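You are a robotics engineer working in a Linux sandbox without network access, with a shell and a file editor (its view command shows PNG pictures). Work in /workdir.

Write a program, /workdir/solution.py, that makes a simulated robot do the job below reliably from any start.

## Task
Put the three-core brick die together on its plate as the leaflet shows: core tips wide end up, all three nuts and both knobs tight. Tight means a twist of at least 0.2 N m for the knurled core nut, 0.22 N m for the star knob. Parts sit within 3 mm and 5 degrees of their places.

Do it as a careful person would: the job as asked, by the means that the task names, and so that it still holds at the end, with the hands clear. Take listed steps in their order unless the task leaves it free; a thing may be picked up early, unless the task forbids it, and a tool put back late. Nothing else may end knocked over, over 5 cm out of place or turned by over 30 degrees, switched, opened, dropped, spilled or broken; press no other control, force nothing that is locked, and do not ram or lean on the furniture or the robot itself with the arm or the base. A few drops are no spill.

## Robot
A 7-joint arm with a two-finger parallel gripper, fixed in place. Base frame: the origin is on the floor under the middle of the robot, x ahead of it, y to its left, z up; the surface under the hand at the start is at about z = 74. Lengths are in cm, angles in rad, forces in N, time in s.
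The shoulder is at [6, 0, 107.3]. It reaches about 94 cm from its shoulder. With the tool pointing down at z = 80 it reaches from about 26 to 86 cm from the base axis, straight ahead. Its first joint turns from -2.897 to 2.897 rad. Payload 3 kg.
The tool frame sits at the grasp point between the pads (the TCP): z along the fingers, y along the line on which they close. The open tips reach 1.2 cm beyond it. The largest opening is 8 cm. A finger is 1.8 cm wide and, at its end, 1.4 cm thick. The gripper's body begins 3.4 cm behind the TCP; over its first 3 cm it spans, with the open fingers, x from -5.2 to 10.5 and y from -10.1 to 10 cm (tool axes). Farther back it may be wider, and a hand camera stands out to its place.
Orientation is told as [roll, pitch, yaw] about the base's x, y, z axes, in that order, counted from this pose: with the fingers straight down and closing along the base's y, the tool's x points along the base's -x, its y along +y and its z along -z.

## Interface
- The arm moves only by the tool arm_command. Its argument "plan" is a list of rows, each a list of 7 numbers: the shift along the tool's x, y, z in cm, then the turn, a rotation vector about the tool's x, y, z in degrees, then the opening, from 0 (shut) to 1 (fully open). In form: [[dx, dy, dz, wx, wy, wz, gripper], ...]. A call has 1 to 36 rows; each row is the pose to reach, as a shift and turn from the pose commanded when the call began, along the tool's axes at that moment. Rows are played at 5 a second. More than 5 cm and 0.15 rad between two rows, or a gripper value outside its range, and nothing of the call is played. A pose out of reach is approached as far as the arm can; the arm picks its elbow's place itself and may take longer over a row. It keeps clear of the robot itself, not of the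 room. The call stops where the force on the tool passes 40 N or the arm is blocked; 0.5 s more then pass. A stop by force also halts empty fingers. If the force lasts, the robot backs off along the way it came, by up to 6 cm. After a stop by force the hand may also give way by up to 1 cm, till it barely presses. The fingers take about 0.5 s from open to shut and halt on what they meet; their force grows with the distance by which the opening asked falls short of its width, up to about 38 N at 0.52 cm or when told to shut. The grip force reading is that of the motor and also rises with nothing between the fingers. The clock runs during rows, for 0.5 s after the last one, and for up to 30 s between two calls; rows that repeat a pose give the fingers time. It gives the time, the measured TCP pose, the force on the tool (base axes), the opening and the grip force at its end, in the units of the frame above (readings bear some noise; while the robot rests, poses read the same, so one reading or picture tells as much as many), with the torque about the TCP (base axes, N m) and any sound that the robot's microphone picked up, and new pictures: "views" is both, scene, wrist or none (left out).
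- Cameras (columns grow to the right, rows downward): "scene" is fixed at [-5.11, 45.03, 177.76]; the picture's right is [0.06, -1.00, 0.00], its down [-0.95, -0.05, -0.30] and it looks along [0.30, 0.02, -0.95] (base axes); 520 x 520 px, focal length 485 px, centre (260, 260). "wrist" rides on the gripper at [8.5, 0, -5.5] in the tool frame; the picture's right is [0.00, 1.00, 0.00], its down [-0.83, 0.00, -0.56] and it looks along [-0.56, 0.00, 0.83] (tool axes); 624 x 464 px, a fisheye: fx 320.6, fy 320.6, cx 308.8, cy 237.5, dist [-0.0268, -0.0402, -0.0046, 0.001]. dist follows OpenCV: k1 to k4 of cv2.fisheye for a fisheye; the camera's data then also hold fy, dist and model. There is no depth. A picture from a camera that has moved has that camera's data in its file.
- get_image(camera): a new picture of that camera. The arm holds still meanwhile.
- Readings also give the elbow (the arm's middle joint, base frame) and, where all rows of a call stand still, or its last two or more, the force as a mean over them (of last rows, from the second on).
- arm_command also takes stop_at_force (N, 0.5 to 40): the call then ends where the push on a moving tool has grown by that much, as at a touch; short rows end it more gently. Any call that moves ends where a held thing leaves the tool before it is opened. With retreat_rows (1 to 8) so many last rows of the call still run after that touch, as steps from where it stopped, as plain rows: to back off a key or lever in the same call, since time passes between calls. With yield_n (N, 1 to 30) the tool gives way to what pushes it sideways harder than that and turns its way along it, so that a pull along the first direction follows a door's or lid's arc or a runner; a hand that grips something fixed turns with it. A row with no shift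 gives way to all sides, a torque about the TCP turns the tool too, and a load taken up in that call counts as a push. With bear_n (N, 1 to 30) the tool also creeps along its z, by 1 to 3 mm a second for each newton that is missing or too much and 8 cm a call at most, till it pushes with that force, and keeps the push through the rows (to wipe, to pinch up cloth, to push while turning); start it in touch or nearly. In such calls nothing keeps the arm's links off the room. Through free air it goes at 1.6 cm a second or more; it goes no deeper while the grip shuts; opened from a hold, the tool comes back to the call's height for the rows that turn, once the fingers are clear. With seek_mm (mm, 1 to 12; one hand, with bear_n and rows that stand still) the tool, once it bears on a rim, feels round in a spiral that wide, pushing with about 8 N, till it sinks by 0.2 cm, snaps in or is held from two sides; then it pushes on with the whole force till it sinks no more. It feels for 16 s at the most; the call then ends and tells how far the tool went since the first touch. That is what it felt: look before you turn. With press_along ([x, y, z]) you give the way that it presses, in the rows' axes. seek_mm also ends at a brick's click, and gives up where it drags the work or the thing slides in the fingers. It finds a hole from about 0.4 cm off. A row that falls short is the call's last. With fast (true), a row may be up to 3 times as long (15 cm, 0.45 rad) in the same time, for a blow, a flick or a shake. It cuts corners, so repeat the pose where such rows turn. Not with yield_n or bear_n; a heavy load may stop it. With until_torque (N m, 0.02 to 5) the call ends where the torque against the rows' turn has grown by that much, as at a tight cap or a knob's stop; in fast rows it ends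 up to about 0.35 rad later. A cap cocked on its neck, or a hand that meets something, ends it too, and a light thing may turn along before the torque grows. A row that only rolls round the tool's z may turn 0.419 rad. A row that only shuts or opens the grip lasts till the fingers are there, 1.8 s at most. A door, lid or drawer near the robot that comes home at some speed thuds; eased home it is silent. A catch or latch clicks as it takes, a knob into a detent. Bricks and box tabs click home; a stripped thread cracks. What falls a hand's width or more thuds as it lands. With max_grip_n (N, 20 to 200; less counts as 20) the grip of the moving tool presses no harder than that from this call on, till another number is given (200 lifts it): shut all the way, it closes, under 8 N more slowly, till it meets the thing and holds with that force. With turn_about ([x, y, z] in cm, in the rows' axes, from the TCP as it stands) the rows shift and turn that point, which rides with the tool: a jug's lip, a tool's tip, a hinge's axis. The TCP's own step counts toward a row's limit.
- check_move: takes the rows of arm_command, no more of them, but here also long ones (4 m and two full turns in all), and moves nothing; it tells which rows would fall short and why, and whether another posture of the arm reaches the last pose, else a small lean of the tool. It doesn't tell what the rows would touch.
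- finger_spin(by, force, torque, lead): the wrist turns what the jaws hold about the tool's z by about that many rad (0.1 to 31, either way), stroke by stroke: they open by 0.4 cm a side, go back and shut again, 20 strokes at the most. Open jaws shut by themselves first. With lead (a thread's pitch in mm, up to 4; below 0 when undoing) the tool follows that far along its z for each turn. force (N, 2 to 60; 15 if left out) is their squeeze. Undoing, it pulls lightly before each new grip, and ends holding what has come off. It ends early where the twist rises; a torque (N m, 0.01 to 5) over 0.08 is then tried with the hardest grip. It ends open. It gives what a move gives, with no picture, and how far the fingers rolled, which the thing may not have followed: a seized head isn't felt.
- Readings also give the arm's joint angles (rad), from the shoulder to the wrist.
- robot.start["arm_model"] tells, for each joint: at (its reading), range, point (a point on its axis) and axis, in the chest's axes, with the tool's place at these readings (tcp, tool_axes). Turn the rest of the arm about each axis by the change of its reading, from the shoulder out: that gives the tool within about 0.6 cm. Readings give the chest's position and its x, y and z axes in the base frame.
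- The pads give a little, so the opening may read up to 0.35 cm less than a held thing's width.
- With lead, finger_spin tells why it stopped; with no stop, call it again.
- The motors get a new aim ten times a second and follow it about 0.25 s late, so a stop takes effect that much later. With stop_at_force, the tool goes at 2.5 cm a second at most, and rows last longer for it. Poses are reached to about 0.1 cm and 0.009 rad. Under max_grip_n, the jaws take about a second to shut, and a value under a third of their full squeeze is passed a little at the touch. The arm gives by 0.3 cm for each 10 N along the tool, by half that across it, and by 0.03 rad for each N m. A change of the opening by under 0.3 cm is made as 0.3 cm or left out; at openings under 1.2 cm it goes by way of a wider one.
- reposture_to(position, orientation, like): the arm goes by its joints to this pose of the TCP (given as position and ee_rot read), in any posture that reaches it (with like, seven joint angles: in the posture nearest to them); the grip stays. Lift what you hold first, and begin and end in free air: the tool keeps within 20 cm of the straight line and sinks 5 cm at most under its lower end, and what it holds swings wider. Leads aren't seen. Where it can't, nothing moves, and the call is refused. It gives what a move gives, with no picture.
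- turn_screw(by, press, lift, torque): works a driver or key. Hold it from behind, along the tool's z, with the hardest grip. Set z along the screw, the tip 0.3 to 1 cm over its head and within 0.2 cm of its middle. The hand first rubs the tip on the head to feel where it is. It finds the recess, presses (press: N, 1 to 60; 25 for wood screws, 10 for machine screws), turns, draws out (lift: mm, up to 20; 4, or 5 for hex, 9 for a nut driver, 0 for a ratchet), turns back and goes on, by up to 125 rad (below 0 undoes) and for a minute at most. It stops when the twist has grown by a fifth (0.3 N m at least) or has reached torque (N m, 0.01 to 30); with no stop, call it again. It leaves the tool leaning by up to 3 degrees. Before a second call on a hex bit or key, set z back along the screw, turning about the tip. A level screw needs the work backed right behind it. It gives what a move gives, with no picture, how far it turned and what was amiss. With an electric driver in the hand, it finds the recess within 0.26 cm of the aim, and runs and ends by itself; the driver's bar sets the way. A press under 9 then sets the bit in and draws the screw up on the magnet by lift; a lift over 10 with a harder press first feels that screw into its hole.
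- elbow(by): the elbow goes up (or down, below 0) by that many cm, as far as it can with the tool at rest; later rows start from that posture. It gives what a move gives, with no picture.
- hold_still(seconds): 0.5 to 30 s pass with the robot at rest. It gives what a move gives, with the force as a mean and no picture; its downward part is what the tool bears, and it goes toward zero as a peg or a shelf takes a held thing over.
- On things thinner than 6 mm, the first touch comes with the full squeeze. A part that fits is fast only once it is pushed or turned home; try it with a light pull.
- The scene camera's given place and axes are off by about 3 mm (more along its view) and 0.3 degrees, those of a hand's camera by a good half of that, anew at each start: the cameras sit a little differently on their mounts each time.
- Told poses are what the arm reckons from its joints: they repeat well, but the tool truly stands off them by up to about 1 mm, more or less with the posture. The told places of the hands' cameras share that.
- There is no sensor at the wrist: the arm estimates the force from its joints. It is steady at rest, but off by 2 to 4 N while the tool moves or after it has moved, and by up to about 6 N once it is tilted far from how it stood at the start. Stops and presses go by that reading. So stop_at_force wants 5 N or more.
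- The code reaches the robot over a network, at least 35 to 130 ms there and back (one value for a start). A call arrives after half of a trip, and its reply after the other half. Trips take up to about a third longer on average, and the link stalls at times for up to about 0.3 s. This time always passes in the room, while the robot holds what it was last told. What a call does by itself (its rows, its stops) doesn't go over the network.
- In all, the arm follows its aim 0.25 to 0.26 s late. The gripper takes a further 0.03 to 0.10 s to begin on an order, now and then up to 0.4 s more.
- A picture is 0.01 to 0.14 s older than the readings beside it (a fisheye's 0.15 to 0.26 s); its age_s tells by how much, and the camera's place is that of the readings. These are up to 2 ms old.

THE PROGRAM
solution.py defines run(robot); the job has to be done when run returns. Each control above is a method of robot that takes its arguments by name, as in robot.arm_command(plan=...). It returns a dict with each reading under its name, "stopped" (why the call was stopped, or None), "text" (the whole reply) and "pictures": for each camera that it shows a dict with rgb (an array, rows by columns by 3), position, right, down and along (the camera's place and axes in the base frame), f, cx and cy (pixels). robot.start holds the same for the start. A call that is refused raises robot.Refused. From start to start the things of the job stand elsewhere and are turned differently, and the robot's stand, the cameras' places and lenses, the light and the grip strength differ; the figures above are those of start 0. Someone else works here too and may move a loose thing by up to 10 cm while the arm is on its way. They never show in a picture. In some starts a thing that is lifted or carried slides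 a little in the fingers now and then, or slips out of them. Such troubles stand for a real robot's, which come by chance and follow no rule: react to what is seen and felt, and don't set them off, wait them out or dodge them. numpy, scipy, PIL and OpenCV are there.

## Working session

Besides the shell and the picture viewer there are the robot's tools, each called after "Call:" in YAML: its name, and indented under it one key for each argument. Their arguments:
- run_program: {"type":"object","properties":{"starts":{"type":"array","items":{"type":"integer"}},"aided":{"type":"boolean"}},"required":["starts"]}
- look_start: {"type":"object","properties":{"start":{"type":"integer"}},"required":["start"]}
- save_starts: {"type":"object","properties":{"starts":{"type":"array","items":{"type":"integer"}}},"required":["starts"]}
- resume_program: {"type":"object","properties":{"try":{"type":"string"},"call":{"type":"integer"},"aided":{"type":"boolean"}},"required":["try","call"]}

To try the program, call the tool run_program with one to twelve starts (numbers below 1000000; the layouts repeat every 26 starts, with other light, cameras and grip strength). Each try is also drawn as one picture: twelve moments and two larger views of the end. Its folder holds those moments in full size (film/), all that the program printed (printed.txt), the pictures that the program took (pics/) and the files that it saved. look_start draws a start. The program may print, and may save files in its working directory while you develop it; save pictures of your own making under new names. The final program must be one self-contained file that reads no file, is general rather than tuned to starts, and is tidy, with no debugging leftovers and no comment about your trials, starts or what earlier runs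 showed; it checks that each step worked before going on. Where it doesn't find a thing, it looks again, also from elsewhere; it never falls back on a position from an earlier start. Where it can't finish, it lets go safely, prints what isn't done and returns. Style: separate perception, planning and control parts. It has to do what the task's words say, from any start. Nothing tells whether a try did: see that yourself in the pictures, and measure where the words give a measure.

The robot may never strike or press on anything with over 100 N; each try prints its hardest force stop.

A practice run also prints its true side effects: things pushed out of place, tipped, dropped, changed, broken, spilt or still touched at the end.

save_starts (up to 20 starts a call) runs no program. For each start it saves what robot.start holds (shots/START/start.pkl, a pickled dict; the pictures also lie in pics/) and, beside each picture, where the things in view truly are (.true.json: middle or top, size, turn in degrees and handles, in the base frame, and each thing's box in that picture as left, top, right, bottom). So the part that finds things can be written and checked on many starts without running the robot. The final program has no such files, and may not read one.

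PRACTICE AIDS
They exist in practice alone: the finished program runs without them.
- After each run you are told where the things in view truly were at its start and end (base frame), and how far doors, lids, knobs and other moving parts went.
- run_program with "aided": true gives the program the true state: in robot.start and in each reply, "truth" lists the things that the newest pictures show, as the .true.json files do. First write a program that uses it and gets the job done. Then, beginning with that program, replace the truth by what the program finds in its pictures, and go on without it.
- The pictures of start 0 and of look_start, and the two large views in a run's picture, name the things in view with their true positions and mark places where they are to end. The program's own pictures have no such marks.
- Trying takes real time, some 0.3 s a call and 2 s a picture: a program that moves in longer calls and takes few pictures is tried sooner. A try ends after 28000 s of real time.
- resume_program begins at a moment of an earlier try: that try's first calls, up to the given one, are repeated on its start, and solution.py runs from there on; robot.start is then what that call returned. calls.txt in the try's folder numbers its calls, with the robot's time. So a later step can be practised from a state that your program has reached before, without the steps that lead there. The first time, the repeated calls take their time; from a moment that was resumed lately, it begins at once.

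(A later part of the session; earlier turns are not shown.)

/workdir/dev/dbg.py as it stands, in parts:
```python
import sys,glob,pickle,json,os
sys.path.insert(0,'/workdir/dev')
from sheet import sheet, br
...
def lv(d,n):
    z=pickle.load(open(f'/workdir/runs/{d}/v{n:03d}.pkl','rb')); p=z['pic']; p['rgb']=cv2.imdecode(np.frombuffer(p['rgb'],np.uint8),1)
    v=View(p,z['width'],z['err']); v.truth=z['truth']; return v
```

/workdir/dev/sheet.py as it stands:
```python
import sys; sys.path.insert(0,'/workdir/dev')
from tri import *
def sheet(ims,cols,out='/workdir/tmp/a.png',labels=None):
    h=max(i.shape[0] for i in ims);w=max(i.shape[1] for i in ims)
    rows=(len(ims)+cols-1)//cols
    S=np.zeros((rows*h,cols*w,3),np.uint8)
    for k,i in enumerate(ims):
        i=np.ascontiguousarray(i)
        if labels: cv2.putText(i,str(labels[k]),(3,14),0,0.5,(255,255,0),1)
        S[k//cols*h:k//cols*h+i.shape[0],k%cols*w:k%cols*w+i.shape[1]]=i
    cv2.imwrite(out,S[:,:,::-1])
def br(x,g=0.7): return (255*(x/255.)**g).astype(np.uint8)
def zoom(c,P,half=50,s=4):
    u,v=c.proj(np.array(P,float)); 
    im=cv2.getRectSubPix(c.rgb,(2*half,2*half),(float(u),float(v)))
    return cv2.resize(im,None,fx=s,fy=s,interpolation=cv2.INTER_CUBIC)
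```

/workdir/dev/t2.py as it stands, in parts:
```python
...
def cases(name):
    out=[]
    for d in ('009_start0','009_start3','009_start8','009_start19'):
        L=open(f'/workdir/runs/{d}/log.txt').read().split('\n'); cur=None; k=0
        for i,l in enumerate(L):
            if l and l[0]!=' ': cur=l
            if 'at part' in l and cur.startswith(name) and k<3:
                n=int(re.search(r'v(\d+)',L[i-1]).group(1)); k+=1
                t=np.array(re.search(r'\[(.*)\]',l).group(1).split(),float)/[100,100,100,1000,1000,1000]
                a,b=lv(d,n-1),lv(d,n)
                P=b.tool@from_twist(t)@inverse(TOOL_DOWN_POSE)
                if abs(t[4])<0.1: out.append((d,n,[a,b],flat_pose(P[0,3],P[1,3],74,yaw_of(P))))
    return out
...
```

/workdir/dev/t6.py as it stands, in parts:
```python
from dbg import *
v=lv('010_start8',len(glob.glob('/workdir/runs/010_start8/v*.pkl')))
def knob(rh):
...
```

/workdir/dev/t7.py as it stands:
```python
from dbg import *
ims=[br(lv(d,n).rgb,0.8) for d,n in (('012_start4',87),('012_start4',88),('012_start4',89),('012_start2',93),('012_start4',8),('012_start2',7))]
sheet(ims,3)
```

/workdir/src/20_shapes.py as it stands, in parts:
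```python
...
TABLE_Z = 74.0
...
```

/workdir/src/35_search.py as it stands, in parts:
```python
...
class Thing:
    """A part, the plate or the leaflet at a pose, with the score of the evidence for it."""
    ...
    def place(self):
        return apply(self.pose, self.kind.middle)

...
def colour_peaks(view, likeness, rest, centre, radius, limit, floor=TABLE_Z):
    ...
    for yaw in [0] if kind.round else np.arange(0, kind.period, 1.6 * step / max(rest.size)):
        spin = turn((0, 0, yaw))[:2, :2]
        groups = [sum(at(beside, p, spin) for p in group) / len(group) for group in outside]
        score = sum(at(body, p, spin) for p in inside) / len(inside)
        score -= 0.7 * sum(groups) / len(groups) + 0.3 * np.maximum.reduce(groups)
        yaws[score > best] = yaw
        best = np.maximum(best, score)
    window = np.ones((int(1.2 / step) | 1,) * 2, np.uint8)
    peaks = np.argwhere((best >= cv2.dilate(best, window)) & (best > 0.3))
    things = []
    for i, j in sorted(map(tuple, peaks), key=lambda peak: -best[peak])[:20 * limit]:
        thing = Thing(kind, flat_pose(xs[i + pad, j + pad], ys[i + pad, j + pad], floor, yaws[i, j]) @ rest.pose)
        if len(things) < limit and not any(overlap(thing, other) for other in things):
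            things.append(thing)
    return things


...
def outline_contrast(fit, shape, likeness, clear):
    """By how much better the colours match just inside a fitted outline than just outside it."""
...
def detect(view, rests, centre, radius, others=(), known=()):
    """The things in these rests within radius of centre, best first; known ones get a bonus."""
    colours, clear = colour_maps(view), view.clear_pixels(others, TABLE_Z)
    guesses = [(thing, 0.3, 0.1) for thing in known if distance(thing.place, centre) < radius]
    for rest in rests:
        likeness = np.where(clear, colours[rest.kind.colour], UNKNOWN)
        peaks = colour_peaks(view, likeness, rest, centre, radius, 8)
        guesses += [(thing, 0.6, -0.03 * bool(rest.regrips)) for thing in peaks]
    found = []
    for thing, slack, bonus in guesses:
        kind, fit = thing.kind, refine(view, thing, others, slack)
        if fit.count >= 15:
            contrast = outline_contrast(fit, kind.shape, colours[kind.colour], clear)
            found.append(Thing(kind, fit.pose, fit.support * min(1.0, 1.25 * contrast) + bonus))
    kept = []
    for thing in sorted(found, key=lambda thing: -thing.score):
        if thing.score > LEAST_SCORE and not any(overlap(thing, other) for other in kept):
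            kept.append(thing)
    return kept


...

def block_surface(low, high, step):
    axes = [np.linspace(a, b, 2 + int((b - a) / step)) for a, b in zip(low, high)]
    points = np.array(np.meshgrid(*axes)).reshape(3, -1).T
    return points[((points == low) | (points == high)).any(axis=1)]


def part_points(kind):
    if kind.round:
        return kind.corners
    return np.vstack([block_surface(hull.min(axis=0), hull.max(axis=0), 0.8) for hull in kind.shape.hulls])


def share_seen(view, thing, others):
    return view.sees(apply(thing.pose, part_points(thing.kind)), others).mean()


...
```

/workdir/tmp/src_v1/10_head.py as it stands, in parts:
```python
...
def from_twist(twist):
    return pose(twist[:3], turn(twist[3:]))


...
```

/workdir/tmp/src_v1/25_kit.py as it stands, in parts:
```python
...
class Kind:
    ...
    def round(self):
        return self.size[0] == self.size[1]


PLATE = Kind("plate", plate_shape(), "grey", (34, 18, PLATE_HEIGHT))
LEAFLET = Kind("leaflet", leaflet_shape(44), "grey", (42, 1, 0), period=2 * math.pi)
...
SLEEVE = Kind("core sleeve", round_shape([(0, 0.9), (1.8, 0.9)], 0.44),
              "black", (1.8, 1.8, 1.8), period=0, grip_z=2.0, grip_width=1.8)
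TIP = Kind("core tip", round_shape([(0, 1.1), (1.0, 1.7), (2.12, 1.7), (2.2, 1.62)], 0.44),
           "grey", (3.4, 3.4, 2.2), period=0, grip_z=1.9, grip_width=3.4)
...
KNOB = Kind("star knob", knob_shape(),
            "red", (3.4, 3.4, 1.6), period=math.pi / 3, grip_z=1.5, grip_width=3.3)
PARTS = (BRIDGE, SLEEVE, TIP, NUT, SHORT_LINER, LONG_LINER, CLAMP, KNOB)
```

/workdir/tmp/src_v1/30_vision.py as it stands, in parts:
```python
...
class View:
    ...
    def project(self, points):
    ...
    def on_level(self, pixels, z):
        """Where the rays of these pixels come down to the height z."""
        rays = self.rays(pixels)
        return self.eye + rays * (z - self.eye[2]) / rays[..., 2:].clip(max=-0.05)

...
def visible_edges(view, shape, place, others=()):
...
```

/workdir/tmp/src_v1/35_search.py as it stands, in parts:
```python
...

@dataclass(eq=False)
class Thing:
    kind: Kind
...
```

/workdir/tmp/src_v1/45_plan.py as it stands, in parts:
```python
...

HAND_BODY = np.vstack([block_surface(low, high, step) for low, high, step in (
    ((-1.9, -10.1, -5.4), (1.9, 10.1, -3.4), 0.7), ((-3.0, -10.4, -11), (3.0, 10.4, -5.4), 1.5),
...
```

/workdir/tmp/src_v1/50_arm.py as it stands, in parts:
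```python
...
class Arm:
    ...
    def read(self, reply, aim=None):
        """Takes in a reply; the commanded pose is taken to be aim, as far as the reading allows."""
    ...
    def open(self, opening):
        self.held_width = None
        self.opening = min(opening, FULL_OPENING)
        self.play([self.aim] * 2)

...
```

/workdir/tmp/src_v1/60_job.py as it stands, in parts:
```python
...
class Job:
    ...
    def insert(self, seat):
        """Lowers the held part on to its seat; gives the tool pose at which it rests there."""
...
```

View /workdir/tmp/a.png

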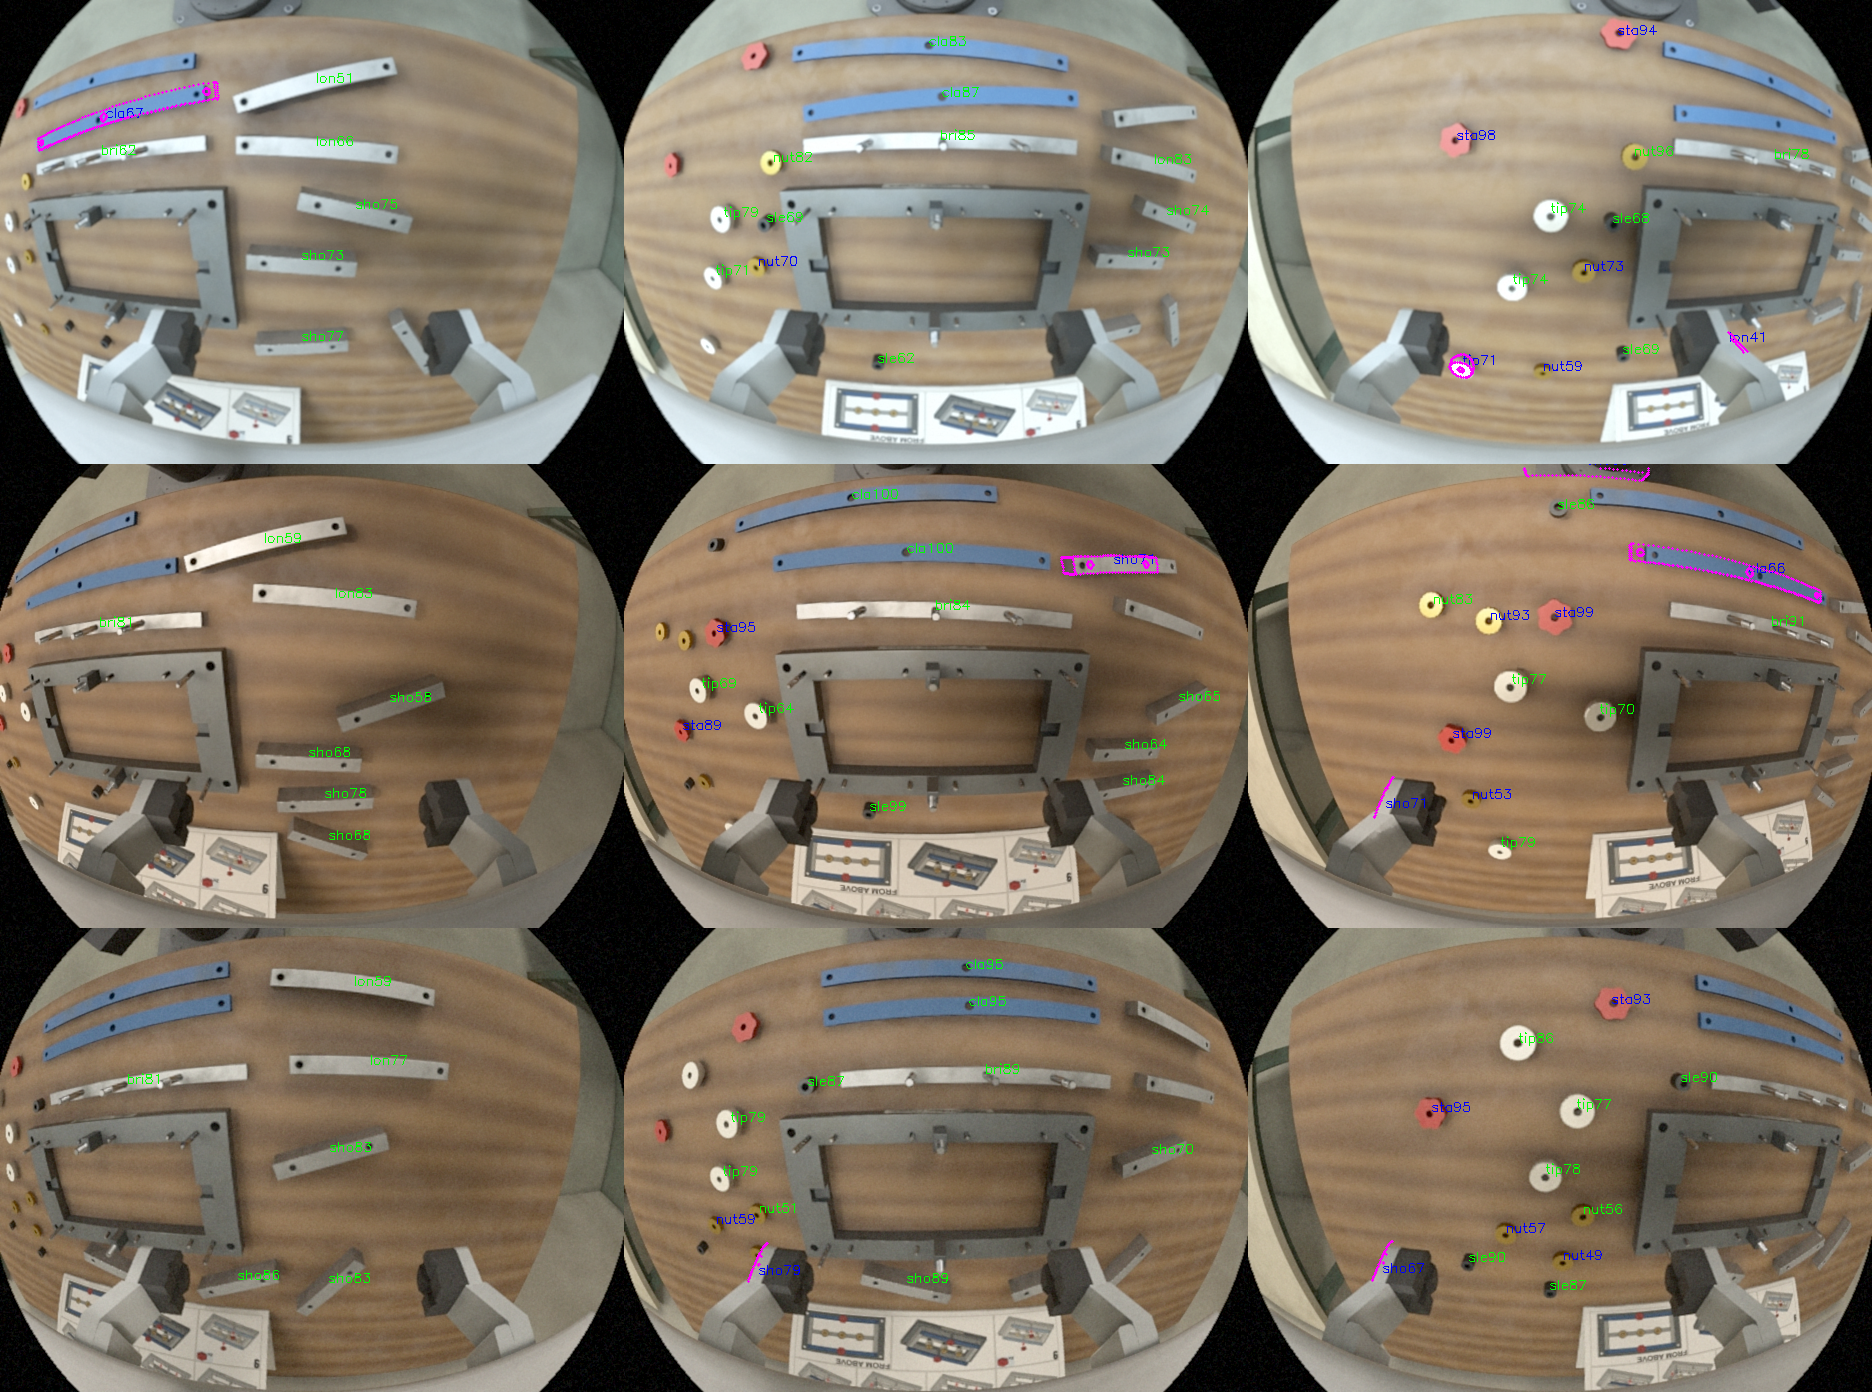

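```bash
cd /workdir; python - <<'E'
import re
s=open('src/35_search.py').read()
s=s.replace("""            contrast = outline_contrast(fit, kind.shape, colours[kind.colour], clear)
            found.append(Thing(kind, fit.pose, fit.support * min(1.0, 1.25 * contrast) + bonus))
""","""            contrast = outline_contrast(fit, kind.shape, colours[kind.colour], clear)
            seen = share_seen(view, Thing(kind, fit.pose), others)
            score = fit.support * min(1.0, 1.25 * contrast) * min(1.0, 2 * seen) ** 2
            found.append(Thing(kind, fit.pose, score + bonus))
""")
open('src/35_search.py','w').write(s)
s=open('src/45_plan.py').read()
a=s.index('def block_surface'); b=s.index('HAND_BODY =')
s=s[:a]+s[b:]
a=s.index('def part_points'); b=s.index('@dataclass\nclass Grip')
s=s[:a]+s[b:]
open('src/45_plan.py','w').write(s)
E
cat >> dev/dbg.py <<'E'
NM={'knurled core nut':'core nut'}
def plate_of(d):
    for l in open(f'/workdir/runs/{d}/log.txt'):
        if l.startswith('leaflet'):
            lf=np.array(l.split('[')[1].split(']')[0].split(),float)/[100,100,100,1000,1000,1000]
            P=from_twist(np.array(l.split('plate [')[1].split(']')[0].split(),float)); return P,P@from_twist(lf)
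def show(v,th,fx=(),g=0.7):
    im=br(v.rgb,g).copy()
    for x in th:
        for p in visible_edges(v,*x.model,fx).pixels: im[int(round(p[1])),int(round(p[0]))]=(255,0,255)
        u=v.project(x.place).astype(int); cv2.putText(im,x.kind.name.replace('core ','')[:3]+'%.0f'%(100*x.score)+'*'*x.kind.rests.index(x.rest),(int(u[0])+8,int(u[1])),0,0.45,(0,255,0),1)
    return im
def vs_truth(v,x):
    c=[(np.linalg.norm(x.place[:2]-t['centre'][:2]),t) for t in v.truth or [] if NM.get(t['name'],t['name'])==x.kind.name]
    return min(c,key=lambda a:a[0])[0] if c else -1
E
grep -n "leaflet" runs/012_start4/log.txt | head -2; python - <<'E'
import sys,time; sys.path.insert(0,'/workdir/dev')
from dbg import *
ims=[]
for d,n,allr in (('012_start4',8,0),('012_start2',7,0),('012_start4',87,0),('012_start2',93,0),('012_start1',25,SLEEVE),('009_start19',36,TIP)):
    v=lv(d,n); P,L=plate_of(d); fx=[(PLATE.shape,P),(LEAFLET.shape,L)]
    c=v.on_level(v.centre,TABLE_Z); R=27 if v.eye[2]>100 else 14
    rests=[k.upright for k in PARTS]+(allr.rests[1:] if allr else [])
    t=time.time(); th=detect(v,rests,c,R,fx)
    print(d,n,'%.1fs'%(time.time()-t),[(x.kind.name[-6:],x.kind.rests.index(x.rest),round(x.score,2),round(float(vs_truth(v,x)),2)) for x in th])
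    ims.append(show(v,th,fx))
sheet(ims,3)
E
```

```text
8:leaflet [23 1836 -0 -0 0 -53] mount [ 0.16  0.26  0.17 -0.    0.   -0.  ] plate [38.06 45.01 74.    0.   -0.   -0.79]
012_start4 8 3.9s [('r knob', 0, 0.99, -1.0), ('sleeve', 0, 0.98, 0.28), ('bridge', 0, 0.86, 0.16), ('r knob', 0, 0.8, -1.0), ('sleeve', 0, np.float64(0.79), 0.42), ('re tip', 0, 0.75, 0.26), ('re tip', 0, 0.74, 0.18), ('re tip', 0, 0.74, 0.19), ('re nut', 0, 0.67, 20.5), ('re nut', 0, 0.59, 0.11), ('mp bar', 0, 0.51, 3.51), ('mp bar', 0, 0.38, 8.65)]
012_start2 7 4.4s [(' liner', 0, 0.85, 0.15), (' liner', 0, 0.85, 0.19), (' liner', 0, 0.81, 0.15), (' liner', 0, 0.75, 0.16), (' liner', 0, 0.62, 0.08), ('bridge', 0, 0.58, 0.13), (' liner', 0, np.float64(0.41), 31.72)]
012_start4 87 2.8s [('mp bar', 0, 1.0, 0.11), ('mp bar', 0, 0.98, 0.07)]
012_start2 93 2.3s [('mp bar', 0, 1.0, 0.06)]
012_start1 25 3.1s [('re nut', 0, 0.89, 0.11), ('sleeve', 1, 0.78, 0.08)]
009_start19 36 1.3s [('re tip', 0, 0.77, 0.05), ('re nut', 0, 0.59, 23.07)]
```

View /workdir/tmp/a.png

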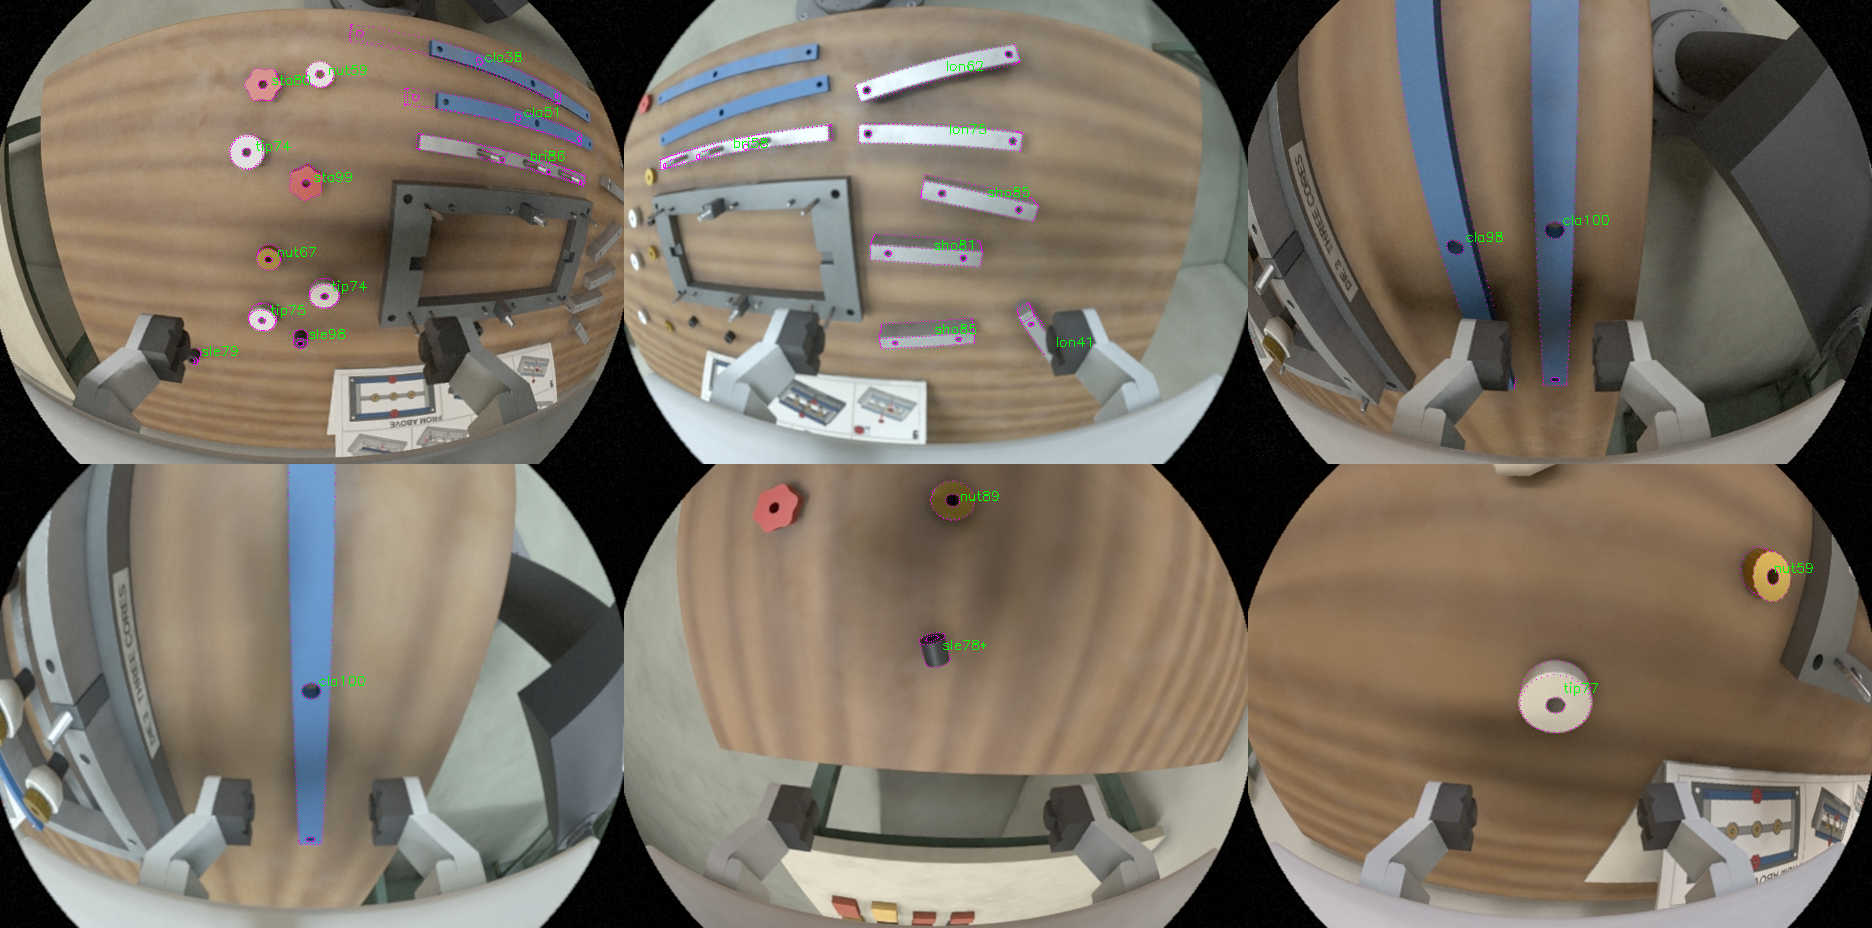

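```bash
cd /workdir; python - <<'E'
s=open('src/35_search.py').read()
s=s.replace("peaks = np.argwhere((best >= cv2.dilate(best, window)) & (best > 0.3))","peaks = np.argwhere(((best >= cv2.dilate(best, window)) & (best > 0.3))[1:-1, 1:-1]) + 1")
open('src/35_search.py','w').write(s)
E
grep -n -A8 "slipped" runs/009_start19/log.txt | cut -c1-150 | head -14; ls runs/010_start8/v*.pkl | tail -1; python - <<'E'
import sys,time; sys.path.insert(0,'/workdir/dev')
from dbg import *
ims=[]
last=int(sorted(glob.glob('runs/010_start8/v*.pkl'))[-1][-7:-4])
for d,n,allr in (('009_start19',35,TIP),('009_start19',37,TIP),('010_start8',last,KNOB),('012_start1',24,SLEEVE),('012_start1',26,SLEEVE),('012_start4',8,None)):
    v=lv(d,n)
    try: P,L=plate_of(d); fx=[(PLATE.shape,P),(LEAFLET.shape,L)]
    except Exception as e: fx=[]
    c=v.on_level(v.centre,TABLE_Z); R=27 if v.eye[2]>100 else 18
    rests=[k.upright for k in PARTS]+(allr.rests[1:] if allr else [r for k in PARTS for r in k.rests[1:]])
    t=time.time(); th=detect(v,rests,c,R,fx)
    print(d,n,'%.1fs'%(time.time()-t),[(x.kind.name[-6:],x.kind.rests.index(x.rest),round(float(x.score),2),round(float(vs_truth(v,x)),2)) for x in th])
    ims.append(show(v,th,fx))
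sheet(ims,3)
E
```

```text
107:   slipped at 229.2 [ 25.97 -51.43  79.5 ] plate frame [28.    1.03  5.51]
108-      (v035)
109-   Grip [ 32.57 -61.16  74.  ] r 67 turn 0.52 [0. 0.] open 5.6 cost 0.1
110-      (v036)
111-      seen (1.03, array([ 0.04,  0.  , -0.  ]))
112-      (v037)
113-      at part 0.82 0.78 [-4 1 190 -3 -1 -640]
114-      width 3.35
115-      (v038)
runs/010_start8/v066.pkl
009_start19 35 3.8s [('re nut', 0, 0.88, 17.23), ('re tip', 0, 0.86, 0.02), ('re nut', 0, 0.62, 23.05), ('re tip', 2, 0.56, 0.1)]
009_start19 37 1.6s [('re tip', 0, 0.92, 0.08)]
010_start8 66 2.0s [('r knob', 0, 0.89, -1.0), ('r knob', 2, 0.83, -1.0), ('mp bar', 0, 0.42, 5.01)]
012_start1 24 2.7s [('r knob', 0, 0.93, -1.0), ('sleeve', 1, 0.7, 0.08), ('re nut', 0, 0.59, 0.11), ('re nut', 0, 0.52, 8.92)]
012_start1 26 2.9s [('r knob', 0, 0.96, -1.0), ('sleeve', 1, 0.84, 0.06), ('re tip', 0, 0.66, 0.1), ('re nut', 0, 0.64, 0.09), ('re nut', 0, 0.56, 8.98)]
012_start4 8 14.1s [('r knob', 0, 0.99, -1.0), ('sleeve', 0, 0.98, 0.28), ('sleeve', 1, 0.92, 0.38), ('bridge', 0, 0.86, 0.16), ('r knob', 0, 0.8, -1.0), ('re tip', 0, 0.75, 0.26), ('re tip', 0, 0.74, 0.18), ('re tip', 0, 0.74, 0.19), ('re nut', 0, 0.67, 20.5), ('re nut', 0, 0.59, 0.11), ('re tip', 2, 0.56, 18.85), ('re tip', 2, 0.51, 22.04)]
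```

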